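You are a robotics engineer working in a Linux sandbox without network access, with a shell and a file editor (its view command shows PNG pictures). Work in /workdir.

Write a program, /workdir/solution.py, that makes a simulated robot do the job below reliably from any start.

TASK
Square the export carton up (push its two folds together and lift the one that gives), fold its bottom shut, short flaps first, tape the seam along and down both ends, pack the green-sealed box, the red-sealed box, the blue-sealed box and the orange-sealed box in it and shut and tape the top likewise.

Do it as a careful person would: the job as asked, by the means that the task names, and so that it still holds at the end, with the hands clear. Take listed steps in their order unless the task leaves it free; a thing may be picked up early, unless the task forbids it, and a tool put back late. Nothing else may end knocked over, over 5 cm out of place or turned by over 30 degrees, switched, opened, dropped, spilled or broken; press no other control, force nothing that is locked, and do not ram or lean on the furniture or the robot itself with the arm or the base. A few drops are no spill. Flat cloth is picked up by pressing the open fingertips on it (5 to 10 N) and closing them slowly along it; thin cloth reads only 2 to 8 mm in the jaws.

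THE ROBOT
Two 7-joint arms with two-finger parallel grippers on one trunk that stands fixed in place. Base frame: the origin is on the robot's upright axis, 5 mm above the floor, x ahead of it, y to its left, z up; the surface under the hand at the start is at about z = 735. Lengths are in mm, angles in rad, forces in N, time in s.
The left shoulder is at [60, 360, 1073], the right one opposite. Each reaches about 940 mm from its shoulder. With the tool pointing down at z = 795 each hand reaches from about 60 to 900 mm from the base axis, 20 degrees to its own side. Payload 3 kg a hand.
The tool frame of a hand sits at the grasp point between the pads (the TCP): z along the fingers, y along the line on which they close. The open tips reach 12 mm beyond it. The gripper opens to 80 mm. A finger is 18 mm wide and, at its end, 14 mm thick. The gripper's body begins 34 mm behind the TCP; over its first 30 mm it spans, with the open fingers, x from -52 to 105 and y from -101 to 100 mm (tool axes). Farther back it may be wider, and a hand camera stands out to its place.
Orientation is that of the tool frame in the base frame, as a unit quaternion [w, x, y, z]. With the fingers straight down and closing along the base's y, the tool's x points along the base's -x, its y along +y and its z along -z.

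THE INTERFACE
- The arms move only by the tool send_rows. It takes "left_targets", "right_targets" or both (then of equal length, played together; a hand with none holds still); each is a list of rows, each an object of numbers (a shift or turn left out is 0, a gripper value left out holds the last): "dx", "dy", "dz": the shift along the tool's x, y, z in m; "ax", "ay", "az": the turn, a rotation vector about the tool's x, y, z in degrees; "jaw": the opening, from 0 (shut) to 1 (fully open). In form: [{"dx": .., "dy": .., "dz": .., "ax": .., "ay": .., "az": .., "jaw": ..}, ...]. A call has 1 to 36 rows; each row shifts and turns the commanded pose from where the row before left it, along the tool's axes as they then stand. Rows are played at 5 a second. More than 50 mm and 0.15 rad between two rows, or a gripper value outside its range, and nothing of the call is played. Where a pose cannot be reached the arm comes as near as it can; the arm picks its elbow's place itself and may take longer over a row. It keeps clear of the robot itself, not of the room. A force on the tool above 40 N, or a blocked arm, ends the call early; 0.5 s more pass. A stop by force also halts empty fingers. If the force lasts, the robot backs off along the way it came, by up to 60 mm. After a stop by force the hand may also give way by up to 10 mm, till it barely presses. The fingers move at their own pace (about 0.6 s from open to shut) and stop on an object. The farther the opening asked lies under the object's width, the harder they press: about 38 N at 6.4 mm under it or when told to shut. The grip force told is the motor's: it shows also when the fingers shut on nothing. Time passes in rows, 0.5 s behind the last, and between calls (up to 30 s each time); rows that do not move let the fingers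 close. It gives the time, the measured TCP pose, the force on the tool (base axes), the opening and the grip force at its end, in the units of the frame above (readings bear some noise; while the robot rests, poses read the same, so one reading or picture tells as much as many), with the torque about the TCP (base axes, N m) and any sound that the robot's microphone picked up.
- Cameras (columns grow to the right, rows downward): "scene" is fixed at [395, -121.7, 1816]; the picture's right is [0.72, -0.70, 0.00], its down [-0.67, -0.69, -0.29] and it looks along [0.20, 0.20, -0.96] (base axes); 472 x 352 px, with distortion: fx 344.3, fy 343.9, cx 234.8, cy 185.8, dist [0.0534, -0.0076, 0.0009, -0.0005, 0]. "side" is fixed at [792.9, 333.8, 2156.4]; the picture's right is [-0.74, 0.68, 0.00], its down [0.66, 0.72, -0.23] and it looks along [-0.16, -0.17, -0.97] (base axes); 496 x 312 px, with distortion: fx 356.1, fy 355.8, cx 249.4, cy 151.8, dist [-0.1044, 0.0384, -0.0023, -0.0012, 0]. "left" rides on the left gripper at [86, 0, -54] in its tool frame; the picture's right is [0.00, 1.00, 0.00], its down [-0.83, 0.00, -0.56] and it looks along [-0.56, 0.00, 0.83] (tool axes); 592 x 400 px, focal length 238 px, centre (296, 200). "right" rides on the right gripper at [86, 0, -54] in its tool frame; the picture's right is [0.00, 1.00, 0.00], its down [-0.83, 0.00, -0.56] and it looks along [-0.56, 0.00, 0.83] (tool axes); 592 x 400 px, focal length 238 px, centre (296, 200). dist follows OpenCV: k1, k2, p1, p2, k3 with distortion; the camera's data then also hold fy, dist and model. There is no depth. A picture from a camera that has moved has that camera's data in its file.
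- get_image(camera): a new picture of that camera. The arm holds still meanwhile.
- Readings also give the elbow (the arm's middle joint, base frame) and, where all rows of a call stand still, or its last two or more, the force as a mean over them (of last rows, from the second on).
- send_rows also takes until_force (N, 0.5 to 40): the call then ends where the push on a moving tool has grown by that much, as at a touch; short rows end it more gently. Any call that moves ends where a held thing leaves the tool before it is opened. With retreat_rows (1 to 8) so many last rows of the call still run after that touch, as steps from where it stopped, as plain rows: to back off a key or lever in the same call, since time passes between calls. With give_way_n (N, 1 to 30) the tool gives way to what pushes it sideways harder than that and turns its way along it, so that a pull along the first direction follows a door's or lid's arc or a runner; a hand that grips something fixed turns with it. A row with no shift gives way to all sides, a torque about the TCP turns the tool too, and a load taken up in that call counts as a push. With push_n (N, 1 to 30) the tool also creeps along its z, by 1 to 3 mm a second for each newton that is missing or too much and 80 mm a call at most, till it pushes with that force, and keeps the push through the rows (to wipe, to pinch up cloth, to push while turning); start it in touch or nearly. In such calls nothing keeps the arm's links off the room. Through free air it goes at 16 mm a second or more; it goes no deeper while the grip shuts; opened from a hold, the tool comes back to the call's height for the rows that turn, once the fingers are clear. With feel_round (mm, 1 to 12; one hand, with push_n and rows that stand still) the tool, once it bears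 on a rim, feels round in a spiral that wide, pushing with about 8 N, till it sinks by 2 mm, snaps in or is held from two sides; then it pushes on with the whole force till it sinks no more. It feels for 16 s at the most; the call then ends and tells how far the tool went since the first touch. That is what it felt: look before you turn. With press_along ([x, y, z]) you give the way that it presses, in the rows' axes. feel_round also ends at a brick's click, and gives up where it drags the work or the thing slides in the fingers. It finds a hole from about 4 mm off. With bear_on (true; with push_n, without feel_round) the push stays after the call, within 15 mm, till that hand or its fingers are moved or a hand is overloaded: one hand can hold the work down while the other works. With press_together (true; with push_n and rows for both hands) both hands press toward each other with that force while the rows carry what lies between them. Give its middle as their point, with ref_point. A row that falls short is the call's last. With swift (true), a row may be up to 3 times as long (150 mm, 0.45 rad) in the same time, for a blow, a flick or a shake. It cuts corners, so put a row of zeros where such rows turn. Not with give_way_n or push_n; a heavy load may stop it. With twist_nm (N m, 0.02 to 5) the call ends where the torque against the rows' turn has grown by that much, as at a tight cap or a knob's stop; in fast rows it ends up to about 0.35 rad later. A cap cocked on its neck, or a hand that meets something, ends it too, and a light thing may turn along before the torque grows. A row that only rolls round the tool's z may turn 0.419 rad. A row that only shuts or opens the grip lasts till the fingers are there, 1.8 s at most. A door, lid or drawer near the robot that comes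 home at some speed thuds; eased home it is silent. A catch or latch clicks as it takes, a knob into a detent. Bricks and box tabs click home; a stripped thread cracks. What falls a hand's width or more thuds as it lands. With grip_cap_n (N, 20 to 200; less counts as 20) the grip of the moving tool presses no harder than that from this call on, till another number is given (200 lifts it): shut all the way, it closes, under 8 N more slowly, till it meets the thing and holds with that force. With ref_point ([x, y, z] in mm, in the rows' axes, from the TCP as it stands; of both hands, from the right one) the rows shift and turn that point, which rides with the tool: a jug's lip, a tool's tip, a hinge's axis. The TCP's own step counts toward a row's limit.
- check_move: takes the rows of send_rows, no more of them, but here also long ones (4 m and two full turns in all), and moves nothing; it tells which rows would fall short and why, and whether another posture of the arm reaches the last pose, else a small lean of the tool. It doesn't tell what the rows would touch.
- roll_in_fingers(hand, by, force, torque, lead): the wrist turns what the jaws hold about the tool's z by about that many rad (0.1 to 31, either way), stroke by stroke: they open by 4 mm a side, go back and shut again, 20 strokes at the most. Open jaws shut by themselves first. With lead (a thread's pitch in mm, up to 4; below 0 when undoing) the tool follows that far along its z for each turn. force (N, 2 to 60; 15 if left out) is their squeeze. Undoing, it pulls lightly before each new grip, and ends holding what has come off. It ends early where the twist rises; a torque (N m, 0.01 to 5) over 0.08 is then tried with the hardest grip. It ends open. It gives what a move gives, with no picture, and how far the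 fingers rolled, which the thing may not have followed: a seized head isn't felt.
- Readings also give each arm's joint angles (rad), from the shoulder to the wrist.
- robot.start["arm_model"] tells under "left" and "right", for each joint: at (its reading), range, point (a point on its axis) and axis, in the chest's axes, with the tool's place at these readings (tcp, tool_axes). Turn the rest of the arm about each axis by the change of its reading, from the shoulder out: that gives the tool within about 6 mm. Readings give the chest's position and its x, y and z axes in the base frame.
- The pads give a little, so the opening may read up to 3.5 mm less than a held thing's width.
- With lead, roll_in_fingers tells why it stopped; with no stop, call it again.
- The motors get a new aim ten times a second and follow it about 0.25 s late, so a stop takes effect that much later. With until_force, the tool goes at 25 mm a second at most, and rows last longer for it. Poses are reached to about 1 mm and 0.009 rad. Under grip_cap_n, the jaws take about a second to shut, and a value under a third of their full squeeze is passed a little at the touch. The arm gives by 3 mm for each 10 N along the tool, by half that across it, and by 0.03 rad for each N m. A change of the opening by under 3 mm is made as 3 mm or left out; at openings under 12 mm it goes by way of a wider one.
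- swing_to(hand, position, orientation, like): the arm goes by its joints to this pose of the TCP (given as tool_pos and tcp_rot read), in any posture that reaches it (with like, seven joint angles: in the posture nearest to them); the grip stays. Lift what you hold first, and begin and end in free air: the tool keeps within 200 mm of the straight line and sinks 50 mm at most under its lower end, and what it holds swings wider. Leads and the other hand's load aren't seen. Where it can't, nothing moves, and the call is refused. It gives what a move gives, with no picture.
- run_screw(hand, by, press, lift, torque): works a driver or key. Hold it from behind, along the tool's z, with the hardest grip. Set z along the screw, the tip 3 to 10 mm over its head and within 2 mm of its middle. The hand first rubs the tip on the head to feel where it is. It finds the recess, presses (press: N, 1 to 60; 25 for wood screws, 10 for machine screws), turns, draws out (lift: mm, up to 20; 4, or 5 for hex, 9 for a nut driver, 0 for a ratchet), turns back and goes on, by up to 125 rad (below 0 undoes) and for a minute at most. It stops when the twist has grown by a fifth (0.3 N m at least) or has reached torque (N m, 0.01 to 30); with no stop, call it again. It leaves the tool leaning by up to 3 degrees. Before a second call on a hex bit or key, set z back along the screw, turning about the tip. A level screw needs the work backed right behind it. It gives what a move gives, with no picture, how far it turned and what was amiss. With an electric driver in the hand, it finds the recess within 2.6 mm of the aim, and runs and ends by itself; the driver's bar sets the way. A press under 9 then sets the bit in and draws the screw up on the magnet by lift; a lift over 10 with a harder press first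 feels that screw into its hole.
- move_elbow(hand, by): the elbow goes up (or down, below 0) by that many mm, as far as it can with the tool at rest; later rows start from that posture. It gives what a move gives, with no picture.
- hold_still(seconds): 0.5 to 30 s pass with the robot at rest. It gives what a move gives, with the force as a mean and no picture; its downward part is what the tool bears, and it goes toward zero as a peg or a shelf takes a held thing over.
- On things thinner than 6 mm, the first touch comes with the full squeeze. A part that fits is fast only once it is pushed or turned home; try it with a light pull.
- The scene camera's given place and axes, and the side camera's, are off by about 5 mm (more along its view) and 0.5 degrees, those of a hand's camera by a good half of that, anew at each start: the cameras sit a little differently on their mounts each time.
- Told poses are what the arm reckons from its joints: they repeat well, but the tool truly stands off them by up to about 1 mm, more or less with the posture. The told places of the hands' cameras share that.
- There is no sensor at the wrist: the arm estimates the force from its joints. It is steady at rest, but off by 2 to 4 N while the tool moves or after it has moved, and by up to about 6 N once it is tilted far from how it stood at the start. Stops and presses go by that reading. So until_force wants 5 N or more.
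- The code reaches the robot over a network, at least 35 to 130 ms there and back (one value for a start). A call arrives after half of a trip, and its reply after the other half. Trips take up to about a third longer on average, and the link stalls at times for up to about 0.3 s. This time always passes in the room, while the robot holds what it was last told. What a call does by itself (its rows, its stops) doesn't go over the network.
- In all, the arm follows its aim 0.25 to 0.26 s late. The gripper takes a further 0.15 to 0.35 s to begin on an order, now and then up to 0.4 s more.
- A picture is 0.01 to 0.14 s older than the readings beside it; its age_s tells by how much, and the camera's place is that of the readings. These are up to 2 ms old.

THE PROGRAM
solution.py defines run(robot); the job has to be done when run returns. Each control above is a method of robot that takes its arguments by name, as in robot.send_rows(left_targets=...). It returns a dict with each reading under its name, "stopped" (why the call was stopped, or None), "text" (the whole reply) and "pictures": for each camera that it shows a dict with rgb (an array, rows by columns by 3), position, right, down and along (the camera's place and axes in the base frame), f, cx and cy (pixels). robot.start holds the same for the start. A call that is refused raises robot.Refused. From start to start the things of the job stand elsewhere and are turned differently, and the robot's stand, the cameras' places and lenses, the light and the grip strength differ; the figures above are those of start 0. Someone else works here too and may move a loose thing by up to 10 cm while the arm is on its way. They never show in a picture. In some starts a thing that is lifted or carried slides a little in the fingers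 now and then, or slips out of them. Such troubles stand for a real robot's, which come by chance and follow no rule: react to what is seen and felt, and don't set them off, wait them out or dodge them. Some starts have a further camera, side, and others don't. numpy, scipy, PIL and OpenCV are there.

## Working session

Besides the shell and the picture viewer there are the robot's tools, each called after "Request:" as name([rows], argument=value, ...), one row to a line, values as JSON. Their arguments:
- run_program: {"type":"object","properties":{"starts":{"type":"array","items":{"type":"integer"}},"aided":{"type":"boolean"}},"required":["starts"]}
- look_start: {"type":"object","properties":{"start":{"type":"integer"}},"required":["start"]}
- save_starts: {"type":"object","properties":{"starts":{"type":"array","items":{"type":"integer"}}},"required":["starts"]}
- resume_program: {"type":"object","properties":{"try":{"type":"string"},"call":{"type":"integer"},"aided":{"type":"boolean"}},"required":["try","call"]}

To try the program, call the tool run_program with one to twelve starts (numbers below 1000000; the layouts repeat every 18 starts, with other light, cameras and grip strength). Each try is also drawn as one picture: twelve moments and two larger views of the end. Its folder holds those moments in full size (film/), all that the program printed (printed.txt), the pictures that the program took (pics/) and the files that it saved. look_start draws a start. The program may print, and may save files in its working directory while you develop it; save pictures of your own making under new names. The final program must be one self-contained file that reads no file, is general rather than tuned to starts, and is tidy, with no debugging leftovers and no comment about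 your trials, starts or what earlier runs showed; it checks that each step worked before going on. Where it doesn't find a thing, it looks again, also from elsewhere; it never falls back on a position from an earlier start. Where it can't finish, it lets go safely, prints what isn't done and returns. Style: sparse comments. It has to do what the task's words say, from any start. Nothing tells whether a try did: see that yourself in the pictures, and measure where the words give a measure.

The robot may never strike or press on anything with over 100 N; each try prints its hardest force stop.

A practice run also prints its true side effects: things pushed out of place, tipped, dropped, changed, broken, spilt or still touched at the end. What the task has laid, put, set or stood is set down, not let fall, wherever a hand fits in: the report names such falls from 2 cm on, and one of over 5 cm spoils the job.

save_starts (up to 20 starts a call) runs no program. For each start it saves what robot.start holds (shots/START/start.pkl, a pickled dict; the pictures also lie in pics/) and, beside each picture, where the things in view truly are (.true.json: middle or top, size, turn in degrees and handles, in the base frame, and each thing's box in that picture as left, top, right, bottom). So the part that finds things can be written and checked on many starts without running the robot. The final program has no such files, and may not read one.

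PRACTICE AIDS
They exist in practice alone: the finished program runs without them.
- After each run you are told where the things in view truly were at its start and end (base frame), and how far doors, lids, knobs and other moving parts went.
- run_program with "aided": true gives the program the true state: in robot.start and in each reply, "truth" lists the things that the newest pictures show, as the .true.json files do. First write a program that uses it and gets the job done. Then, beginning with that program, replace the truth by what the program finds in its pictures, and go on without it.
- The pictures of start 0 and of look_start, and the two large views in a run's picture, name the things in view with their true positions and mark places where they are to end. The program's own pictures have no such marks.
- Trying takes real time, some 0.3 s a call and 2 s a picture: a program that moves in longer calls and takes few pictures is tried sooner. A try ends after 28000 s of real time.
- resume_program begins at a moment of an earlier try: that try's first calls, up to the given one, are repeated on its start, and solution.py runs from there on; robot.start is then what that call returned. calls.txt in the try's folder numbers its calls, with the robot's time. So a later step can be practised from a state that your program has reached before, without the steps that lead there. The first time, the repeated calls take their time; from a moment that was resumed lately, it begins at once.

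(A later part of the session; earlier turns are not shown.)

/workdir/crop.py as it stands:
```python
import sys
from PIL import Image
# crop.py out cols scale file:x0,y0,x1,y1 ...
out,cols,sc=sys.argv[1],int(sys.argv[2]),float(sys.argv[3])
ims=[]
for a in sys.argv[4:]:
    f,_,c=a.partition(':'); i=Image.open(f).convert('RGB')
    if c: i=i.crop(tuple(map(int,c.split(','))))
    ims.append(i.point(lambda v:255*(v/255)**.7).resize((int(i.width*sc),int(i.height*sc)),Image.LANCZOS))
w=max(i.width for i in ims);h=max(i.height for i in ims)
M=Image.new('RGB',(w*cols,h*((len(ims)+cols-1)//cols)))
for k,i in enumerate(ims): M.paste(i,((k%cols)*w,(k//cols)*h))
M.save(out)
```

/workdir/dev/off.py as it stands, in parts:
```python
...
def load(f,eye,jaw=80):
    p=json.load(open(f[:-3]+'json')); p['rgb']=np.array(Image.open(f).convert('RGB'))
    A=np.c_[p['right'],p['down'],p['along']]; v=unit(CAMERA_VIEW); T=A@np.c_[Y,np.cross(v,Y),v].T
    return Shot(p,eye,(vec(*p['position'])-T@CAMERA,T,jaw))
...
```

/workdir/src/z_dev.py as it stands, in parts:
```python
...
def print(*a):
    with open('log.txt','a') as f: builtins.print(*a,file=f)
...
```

View /workdir/v/ends150.png

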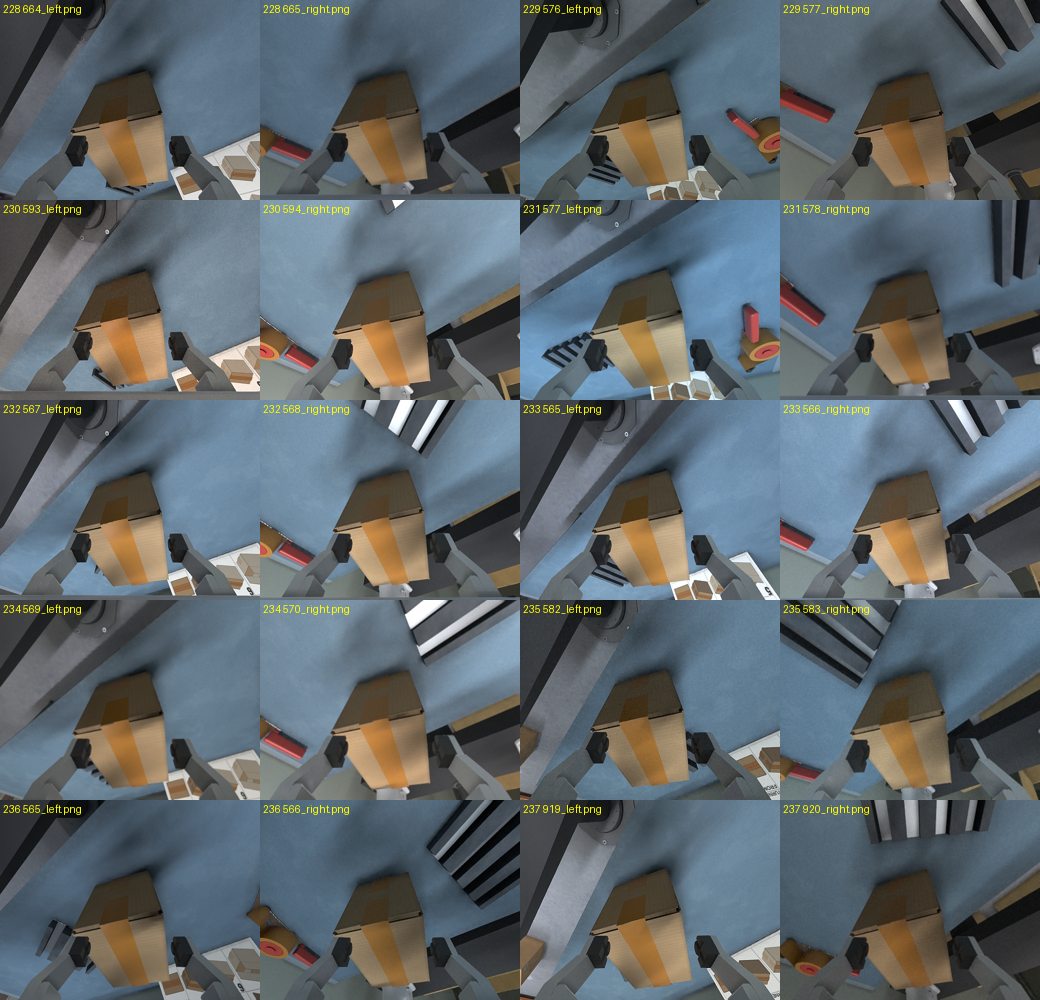

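```bash
cd /workdir && cmp final_v5.py solution.py && echo same && ls runs/150_start228/pics | tail -40 && ls runs/150_start237/pics | tail -20 && ls runs/150_start237 && cat runs/150_start237/printed.txt | tail -30
```

```text
same
546_left.json
546_left.png
547_right.json
547_right.png
551_left.json
551_left.png
552_right.json
552_right.png
566_left.json
566_left.png
567_right.json
567_right.png
571_left.json
571_left.png
572_right.json
572_right.png
576_left.json
576_left.png
579_right.json
579_right.png
583_left.json
583_left.png
587_left.json
587_left.png
589_left.json
589_left.png
592_left.json
592_left.png
648_left.json
648_left.png
653_left.json
653_left.png
659_left.json
659_left.png
660_right.json
660_right.png
664_left.json
664_left.png
665_right.json
665_right.png
835_left.json
835_left.png
839_left.json
839_left.png
841_left.json
841_left.png
844_left.json
844_left.png
903_left.json
903_left.png
908_left.json
908_left.png
914_left.json
914_left.png
915_right.json
915_right.png
919_left.json
919_left.png
920_right.json
920_right.png
calls.txt
film
film.png
pics
printed.txt
solution.py
Trying to tape the bottom: stopped (left hand): the held thing left the tool; the commanded pose is now the measured one
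Trying to tape the top: the tape does not stick to the carton's end
Trying to tape the top: the tape does not stick to the seam
Trying to tape the top: the tape does not stick to the carton's end
The carton is packed and taped.
```

```bash
cd /workdir && ls runs/150_start228/pics/*.png | tr '\n' ' '; echo; ls runs/150_start237/pics/*.png | sed 's/.*\///' | tr '\n' ' '; python3 crop.py v/chk228.png 2 1.3 runs/150_start228/pics/529_right.png runs/150_start228/pics/533_left.png runs/150_start228/pics/537_left.png; python3 crop.py v/chk237.png 2 1.5 runs/150_start237/pics/914_left.png runs/150_start237/pics/915_right.png runs/150_start237/pics/919_left.png runs/150_start237/pics/920_right.png
```

```text
runs/150_start228/pics/000_left.png runs/150_start228/pics/000_right.png runs/150_start228/pics/000_scene.png runs/150_start228/pics/000_side.png runs/150_start228/pics/006_left.png runs/150_start228/pics/007_right.png runs/150_start228/pics/009_left.png runs/150_start228/pics/010_right.png runs/150_start228/pics/013_left.png runs/150_start228/pics/014_right.png runs/150_start228/pics/019_left.png runs/150_start228/pics/020_right.png runs/150_start228/pics/030_left.png runs/150_start228/pics/034_left.png runs/150_start228/pics/042_right.png runs/150_start228/pics/046_right.png runs/150_start228/pics/054_left.png runs/150_start228/pics/055_right.png runs/150_start228/pics/060_left.png runs/150_start228/pics/061_right.png runs/150_start228/pics/074_left.png runs/150_start228/pics/075_right.png runs/150_start228/pics/080_left.png runs/150_start228/pics/081_right.png runs/150_start228/pics/117_left.png runs/150_start228/pics/118_right.png runs/150_start228/pics/126_right.png runs/150_start228/pics/143_left.png runs/150_start228/pics/144_right.png runs/150_start228/pics/148_left.png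 runs/150_start228/pics/149_right.png runs/150_start228/pics/159_left.png runs/150_start228/pics/160_right.png runs/150_start228/pics/164_left.png runs/150_start228/pics/165_right.png runs/150_start228/pics/169_left.png runs/150_start228/pics/170_right.png runs/150_start228/pics/178_left.png runs/150_start228/pics/179_right.png runs/150_start228/pics/183_left.png runs/150_start228/pics/184_right.png runs/150_start228/pics/197_left.png runs/150_start228/pics/198_right.png runs/150_start228/pics/202_left.png runs/150_start228/pics/203_right.png runs/150_start228/pics/212_left.png runs/150_start228/pics/213_right.png runs/150_start228/pics/216_left.png runs/150_start228/pics/219_right.png runs/150_start228/pics/223_left.png runs/150_start228/pics/228_left.png runs/150_start228/pics/230_left.png runs/150_start228/pics/233_left.png runs/150_start228/pics/293_left.png runs/150_start228/pics/302_left.png runs/150_start228/pics/303_right.png runs/150_start228/pics/309_left.png runs/150_start228/pics/312_left.png runs/150_start228/pics/323_left.png runs/150_start228/pics/326_left.png runs/150_start228/pics/331_left.png runs/150_start228/pics/343_left.png runs/150_start228/pics/346_left.png runs/150_start228/pics/356_left.png runs/150_start228/pics/359_left.png runs/150_start228/pics/364_left.png runs/150_start228/pics/369_left.png runs/150_start228/pics/374_left.png runs/150_start228/pics/379_left.png runs/150_start228/pics/382_left.png runs/150_start228/pics/386_left.png runs/150_start228/pics/387_right.png runs/150_start228/pics/392_left.png runs/150_start228/pics/393_right.png runs/150_start228/pics/401_left.png runs/150_start228/pics/402_right.png runs/150_start228/pics/419_left.png runs/150_start228/pics/420_right.png runs/150_start228/pics/424_left.png runs/150_start228/pics/425_right.png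 runs/150_start228/pics/434_left.png runs/150_start228/pics/435_right.png runs/150_start228/pics/443_right.png runs/150_start228/pics/450_left.png runs/150_start228/pics/460_right.png runs/150_start228/pics/466_right.png runs/150_start228/pics/473_left.png runs/150_start228/pics/483_right.png runs/150_start228/pics/489_right.png runs/150_start228/pics/496_left.png runs/150_start228/pics/506_right.png runs/150_start228/pics/512_right.png runs/150_start228/pics/519_left.png runs/150_start228/pics/529_right.png runs/150_start228/pics/533_left.png runs/150_start228/pics/534_right.png runs/150_start228/pics/537_left.png runs/150_start228/pics/538_right.png runs/150_start228/pics/546_left.png runs/150_start228/pics/547_right.png runs/150_start228/pics/551_left.png runs/150_start228/pics/552_right.png runs/150_start228/pics/566_left.png runs/150_start228/pics/567_right.png runs/150_start228/pics/571_left.png runs/150_start228/pics/572_right.png runs/150_start228/pics/576_left.png runs/150_start228/pics/579_right.png runs/150_start228/pics/583_left.png runs/150_start228/pics/587_left.png runs/150_start228/pics/589_left.png runs/150_start228/pics/592_left.png runs/150_start228/pics/648_left.png runs/150_start228/pics/653_left.png runs/150_start228/pics/659_left.png runs/150_start228/pics/660_right.png runs/150_start228/pics/664_left.png runs/150_start228/pics/665_right.png 
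000_left.png 000_right.png 000_scene.png 000_side.png 006_left.png 007_right.png 009_left.png 010_right.png 013_left.png 014_right.png 019_left.png 020_right.png 030_left.png 034_left.png 042_right.png 046_right.png 054_left.png 055_right.png 060_left.png 061_right.png 074_left.png 075_right.png 080_left.png 081_right.png 096_left.png 097_right.png 102_left.png 103_right.png 116_left.png 117_right.png 121_left.png 122_right.png 155_left.png 156_right.png 164_right.png 180_left.png 181_right.png 191_left.png 192_right.png 196_left.png 197_right.png 200_left.png 201_right.png 210_left.png 211_right.png 215_left.png 216_right.png 229_left.png 230_right.png 234_left.png 235_right.png 238_left.png 241_right.png 246_left.png 250_left.png 252_left.png 261_left.png 262_right.png 268_left.png 271_left.png 276_left.png 281_left.png 286_left.png 291_left.png 294_left.png 299_left.png 300_right.png 303_left.png 306_right.png 310_left.png 314_left.png 316_left.png 320_left.png 380_left.png 385_left.png 391_left.png 392_right.png 396_left.png 397_right.png 406_left.png 407_right.png 415_left.png 416_right.png 433_left.png 434_right.png 438_left.png 439_right.png 449_left.png 450_right.png 457_right.png 464_left.png 474_right.png 480_right.png 487_left.png 497_right.png 503_right.png 510_left.png 520_right.png 526_right.png 533_left.png 543_right.png 547_left.png 548_right.png 551_left.png 552_right.png 560_left.png 561_right.png 565_left.png 566_right.png 580_left.png 581_right.png 585_left.png 586_right.png 590_left.png 593_right.png 597_left.png 601_left.png 603_left.png 606_left.png 628_left.png 637_left.png 638_right.png 645_left.png 648_left.png 653_left.png 657_left.png 663_left.png 668_left.png 671_left.png 675_left.png 676_right.png 680_left.png 683_right.png 687_left.png 691_left.png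 693_left.png 696_left.png 757_left.png 762_left.png 768_left.png 769_right.png 773_left.png 776_right.png 780_left.png 784_left.png 786_left.png 789_left.png 812_left.png 817_left.png 823_left.png 824_right.png 828_left.png 831_right.png 835_left.png 839_left.png 841_left.png 844_left.png 903_left.png 908_left.png 914_left.png 915_right.png 919_left.png 920_right.png 
```

View /workdir/v/chk228.png

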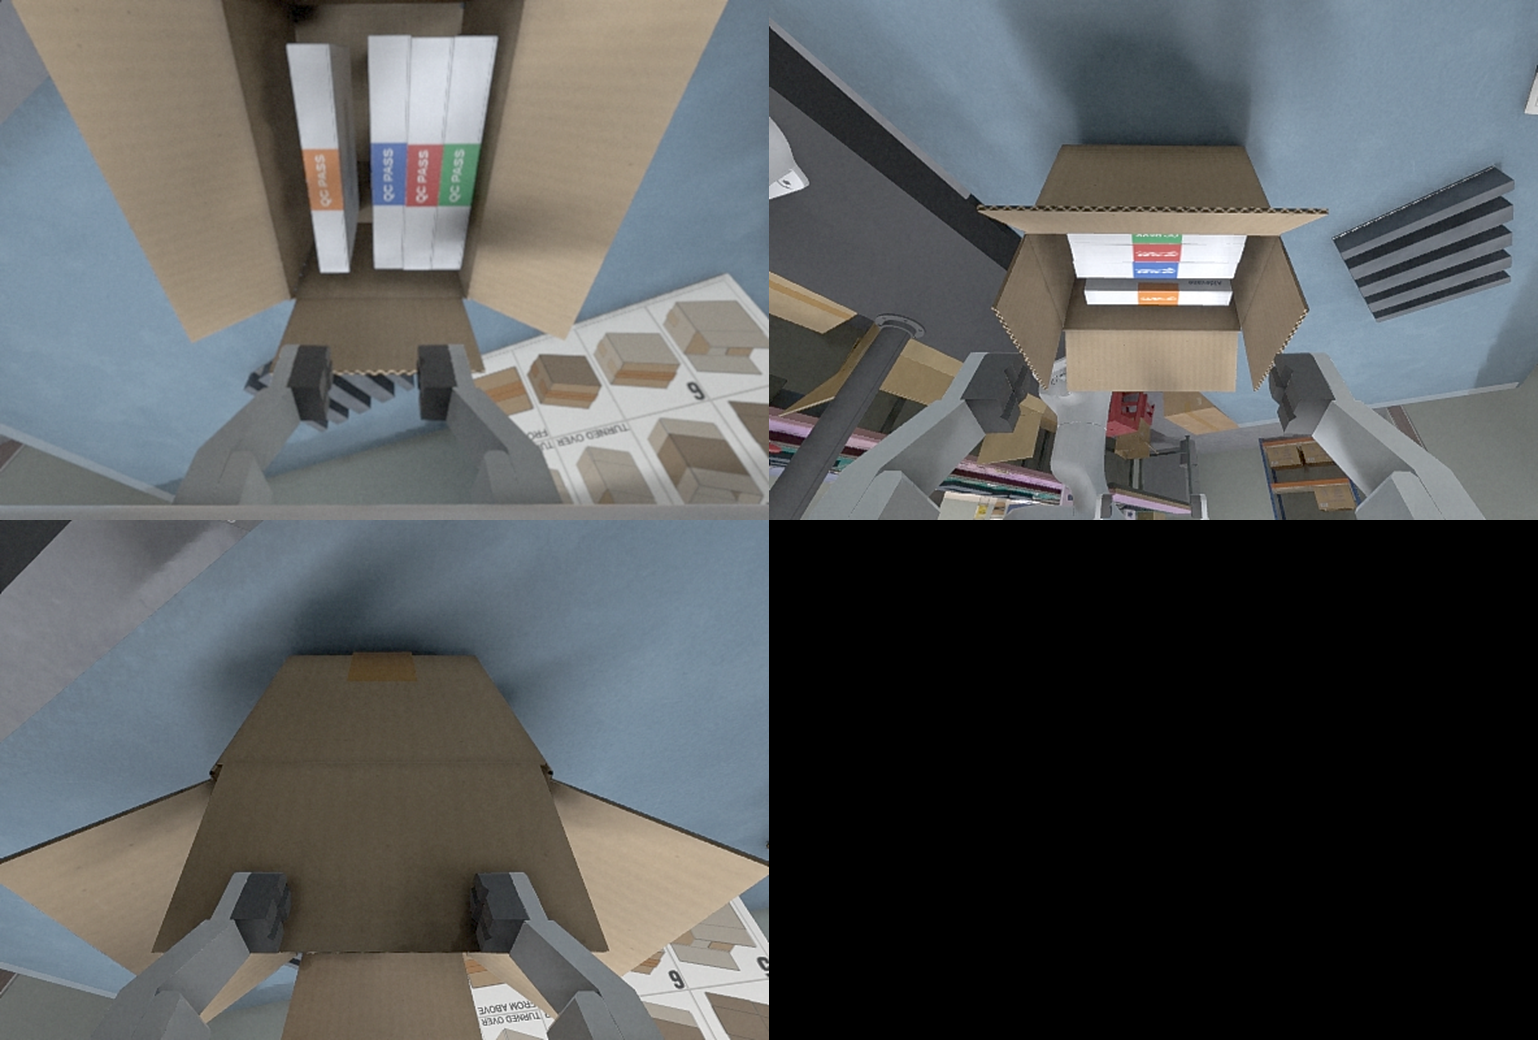

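View /workdir/v/chk237.png

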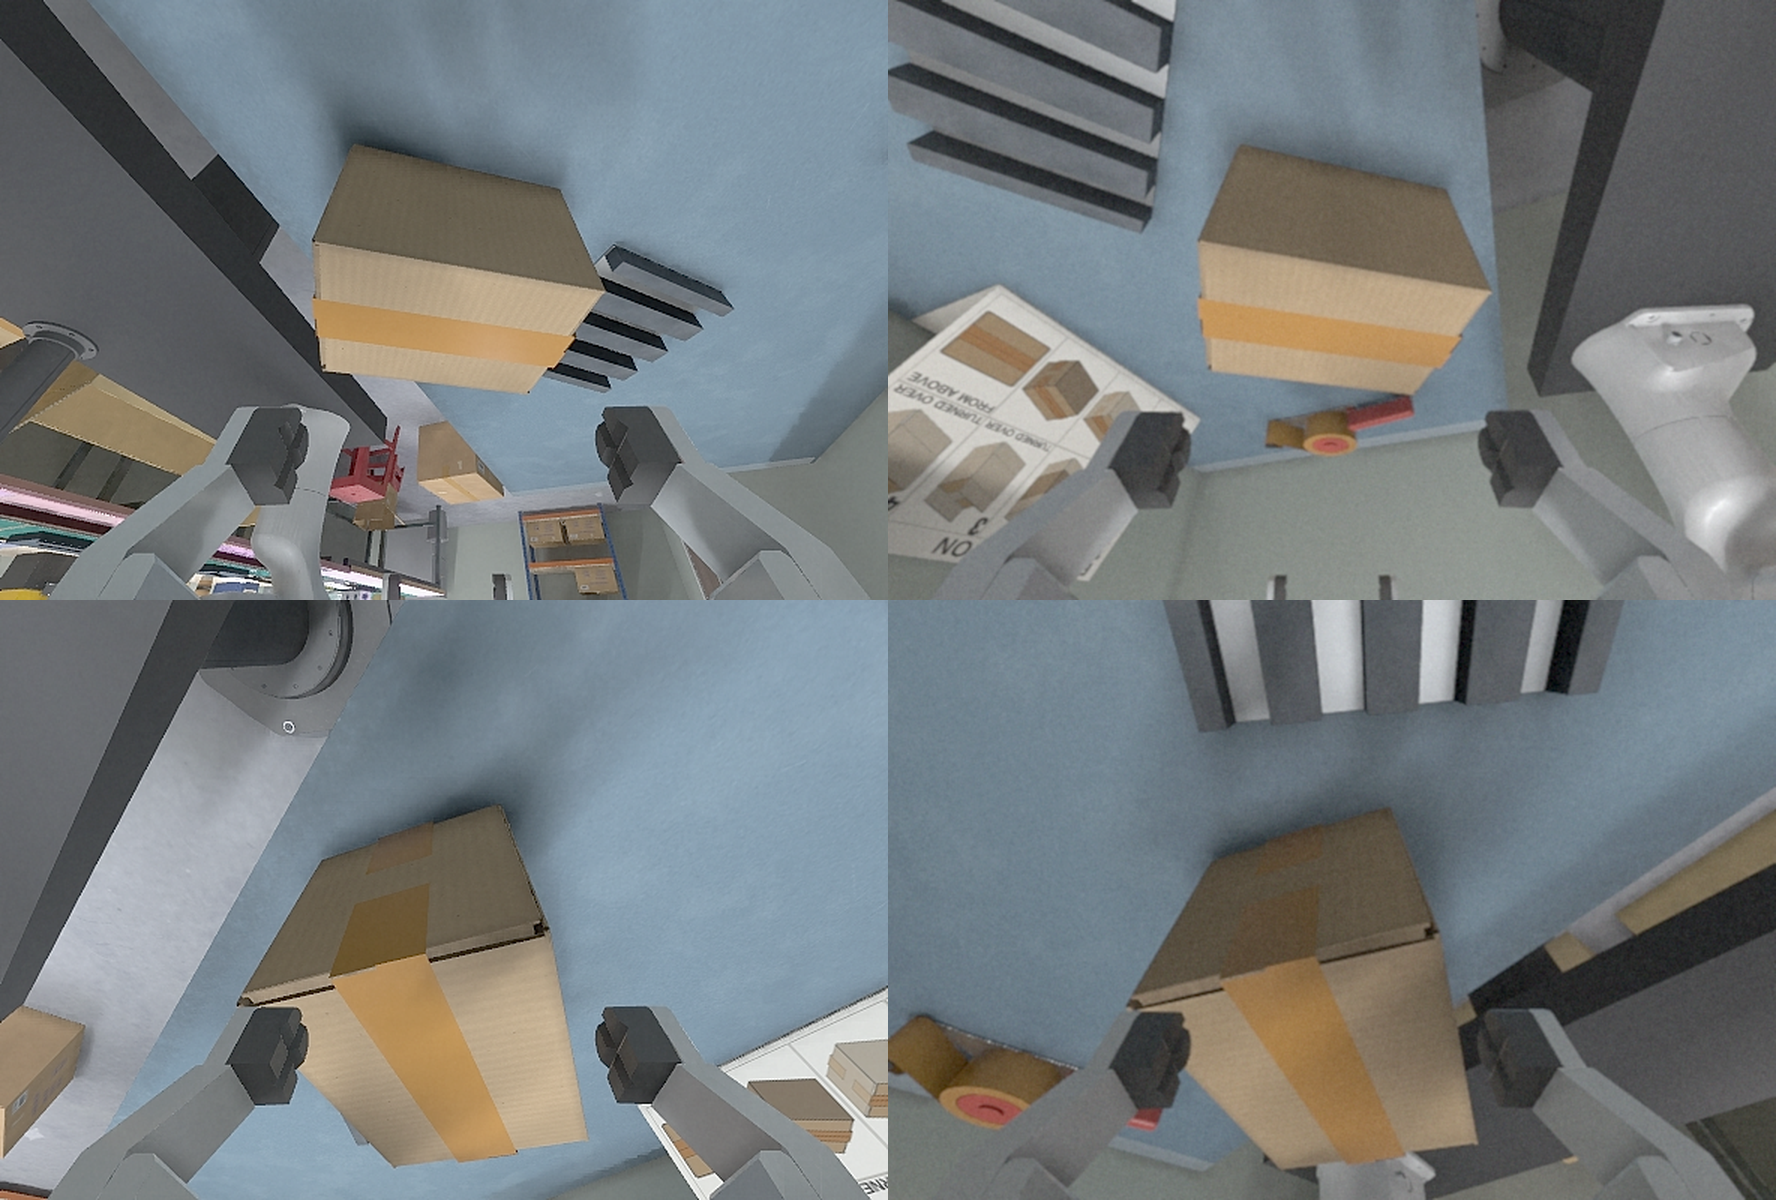

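```bash
cd /workdir && grep -n "def check_tape" -A60 solution.py | head -120; sed -n '/^def run/,$p' solution.py; head -5 runs/150_start229/calls.txt; ls runs/150_start229/pics/*.png | sed 's/.*\///' | tr '\n' ' '
```

```text
1555:    def check_tape(self):
1556-        self.inspect()
1557-        self.hands.travel(self.site, self.rim + 130, **both(lambda side: over_end(self.rim, side)))
1558-        shots = self.shots()
1559-        self.stations()
1560-        seam = grid(np.linspace(-88, 88, 6), (0,), (self.rim + BOARD,))
1561-        require(np.max([tape_tint(shot, self.site, seam) for shot in shots], axis=0).min() > 0.15, "the seam is not taped over")
1562-        for shot, side in zip(shots, SIDES.values()):
1563-            end = grid((-side * (LENGTH / 2 + BOARD),), (0,), self.rim - vec(15, 38))
1564-            require(tape_tint(shot, self.site, end).min() > 0.06, "the tape does not run down both ends")
1565-
1566-    # turning over and packing
1567-
1568-    def turn_over(self):
1569-        hands = self.hands
1570-        self.bring_to_work()
1571-        low, high = 101 * Z, 128 * Z
1572-
1573-        def holds(middle, roll, gap):
1574-            return both(lambda side: squeezing(side, middle, roll, gap))
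1575-
1576-        for hand, pose in holds(high + 170 * Z, 0, 50).items():
1577-            hands.swing(hand, self.site.pose(pose))
1578-        self.move(**holds(high + 60 * Z, 0, 20), step=20)
1579-        self.move(**holds(high, 0, 15), step=20)
1580-        self.move(**holds(high, 0, -4.5), step=4)
1581-        require(self.squeeze() @ Y > 6, "the carton is not between the hands")
1582-        air = vec(15, 0, 300)
1583-        stages = [(high + 20 * Z, 0), (air, 0)] + [(air, roll) for roll in range(6, 181, 6)] + [(low + 15 * Z, 180)]
1584-        self.move(**both(lambda side: [squeezing(side, *stage, -4.5) for stage in stages]), step=10)
1585-        self.move(**holds(low - Z, 180, -4.5), step=2)
1586-        self.lie = "upright"
1587-        self.set_folds(0, 0)
1588-        self.move(**holds(low, 180, 15), step=4)
1589-        self.move(**both(lambda side: [squeezing(side, low + 60 * Z, 180, 20), squeezing(side, air, 180, 50)]), step=20)
1590-        for hand, side in SIDES.items():
1591-            hands.swing(hand, self.site.pose(station(side * Y, self.rim + 30)))
1592-        self.inspect()
1593-
1594-    def plan_pick(self, seal):
1595-        """The hand and its poses at the box, lifting it and over the carton.
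1596-
1597-        It leans and grips off the middle only as far as its reach and the carton's flaps demand.
1598-        """
1599-        top, turn = self.boxes[seal]
1600-        edges, plans = rim_points(carton_model(self.lie, self.table)(np.r_[self.carton[:5], self.folds])).reshape(-1, 1, 3), []
1601-        for hand, end, (lean, offset) in itertools.product(("right", "left"), (0, 180),
1602-                                                           ((0, 10), (0, 32), (8, 15), (16, 20), (24, 24))):
1603-            out, depth = rot(Z, turn + end) @ X, max(0, 8 - lean / 2)
1604-            grasp = top - offset * out - depth * Z, leaning(out, -lean)
1605-            clear = grasp[0] + 145 * Z - 2 * lean * out
1606-            reach = (clear - self.hands.models[hand].points[0]) * FLAT
1607-            aloft = clear + 105 * Z - unit(reach) * max(0, np.linalg.norm(reach) - 680 - 2 * lean)
1608-            way = [grasp, raised(grasp, 45), (clear, grasp[1]), (aloft, grasp[1])]
1609-            forearm = abs(self.site.local(self.hands.models[hand].forearm(grasp)))
1610-            gap = np.linalg.norm(np.maximum(forearm - (LENGTH / 2, WIDTH / 2, RIM_OVER), 0), axis=1).min() - 45
1611-            balls = hand_balls([raised(grasp, up) for up in (0, 20, 40)])
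1612-            to_flaps = (np.linalg.norm(edges - balls[:, :3], axis=2) - balls[:, 3]).min()
1613-            for out in (-X, X):
1614-                inside = (lean / 2 - 4 - offset) * out + (BOX_TOP + 4 - depth) * Z, leaning(out, -lean)
1615-                spare = self.spare(hand, way + [self.site.pose(raised(inside, up)) for up in (0, 246)])
def run(robot):
    job = Job(robot)
    steps = job.steps()
    for done, (name, step) in enumerate(steps):
        if not job.attempt(name, step):
            print("Not done:", "; ".join(name for name, _ in steps[done:]))
            return
    print("The carton is packed and taped.")
1 1.5 s send_rows
2 2.7 s swing_to
3 4.9 s swing_to
4 6.5 s send_rows
5 6.6 s get_image
000_left.png 000_right.png 000_scene.png 000_side.png 006_left.png 007_right.png 009_left.png 010_right.png 013_left.png 014_right.png 019_left.png 020_right.png 030_left.png 034_left.png 042_right.png 046_right.png 055_left.png 056_right.png 061_left.png 062_right.png 077_left.png 078_right.png 083_left.png 084_right.png 119_left.png 120_right.png 128_right.png 145_left.png 146_right.png 156_left.png 157_right.png 161_left.png 162_right.png 166_left.png 167_right.png 175_left.png 176_right.png 180_left.png 181_right.png 194_left.png 195_right.png 199_left.png 200_right.png 203_left.png 206_right.png 211_left.png 215_left.png 217_left.png 220_left.png 275_left.png 281_left.png 287_left.png 288_right.png 292_left.png 293_right.png 302_left.png 303_right.png 311_left.png 312_right.png 330_left.png 331_right.png 335_left.png 336_right.png 345_left.png 346_right.png 354_right.png 361_left.png 371_right.png 377_right.png 384_left.png 394_right.png 400_right.png 408_left.png 417_right.png 424_right.png 431_left.png 440_right.png 445_left.png 446_right.png 449_left.png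 450_right.png 458_left.png 459_right.png 463_left.png 464_right.png 478_left.png 479_right.png 483_left.png 484_right.png 488_left.png 491_right.png 495_left.png 499_left.png 501_left.png 504_left.png 559_left.png 564_left.png 570_left.png 571_right.png 576_left.png 577_right.png 
```

```bash
cd /workdir && cat > dev/ends.py <<'E'
import sys,glob,json,os,numpy as np
from PIL import Image, ImageDraw
def pairs(d):
    out=[]
    for f in sorted(glob.glob(d+'/pics/*_left.json'),key=lambda s:int(os.path.basename(s).split('_')[0])):
        n=int(os.path.basename(f).split('_')[0]); g=f'{d}/pics/{n+1:03d}_right.json'
        if os.path.exists(g):
            a,b=json.load(open(f)),json.load(open(g))
            out.append((n,np.array(a['position']),np.array(b['position']),np.array(a['along']),np.array(b['along'])))
    return out
def sig(p):
    return np.r_[np.linalg.norm(p[1]-p[2])/100,p[3][2]*10,p[4][2]*10]
run,which,outp=sys.argv[1:4]
ims=[]
for d in sorted(glob.glob(f'runs/{run}_start*')):
    P=pairs(d); last=P[-1]
    same=[p for p in P if np.abs(sig(p)-sig(last)).max()<0.08]
    print(d,[(p[0],round(p[1][2]-last[1][2])) for p in same])
    if which=='top': p=last
    else: p=[q for q in same if 40<q[1][2]-last[1][2]<90 and q[0]<last[0]-150][-1]
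    for f in (f'{d}/pics/{p[0]:03d}_left.png',f'{d}/pics/{p[0]+1:03d}_right.png'):
        im=Image.open(f).convert('RGB').crop((110,60,480,400)); ImageDraw.Draw(im).text((4,4),d[-3:]+' '+os.path.basename(f),fill=(255,255,0)); ims.append(im)
C=4 if len(ims)<=16 else 5 if len(ims)<=20 else 6
W,H=ims[0].size; S=Image.new('RGB',(W*C,H*((len(ims)+C-1)//C)))
for i,im in enumerate(ims): S.paste(im,(W*(i%C),H*(i//C)))
S.save(outp)
E
python3 dev/ends.py 150 bottom v/bottoms150.png
```

```text
runs/150_start228 [(13, 51), (392, 73), (664, 0)]
runs/150_start229 [(13, 51), (292, 74), (576, 0)]
runs/150_start230 [(13, 63), (293, 74), (593, 0)]
runs/150_start231 [(13, 44), (291, 74), (577, 0)]
runs/150_start232 [(12, 62), (292, 74), (567, 0)]
runs/150_start233 [(11, 54), (291, 74), (565, 0)]
runs/150_start234 [(13, 53), (295, 74), (569, 0)]
runs/150_start235 [(13, 56), (302, 74), (582, 0)]
runs/150_start236 [(12, 58), (291, 74), (565, 0)]
runs/150_start237 [(396, 75), (919, 0)]
```

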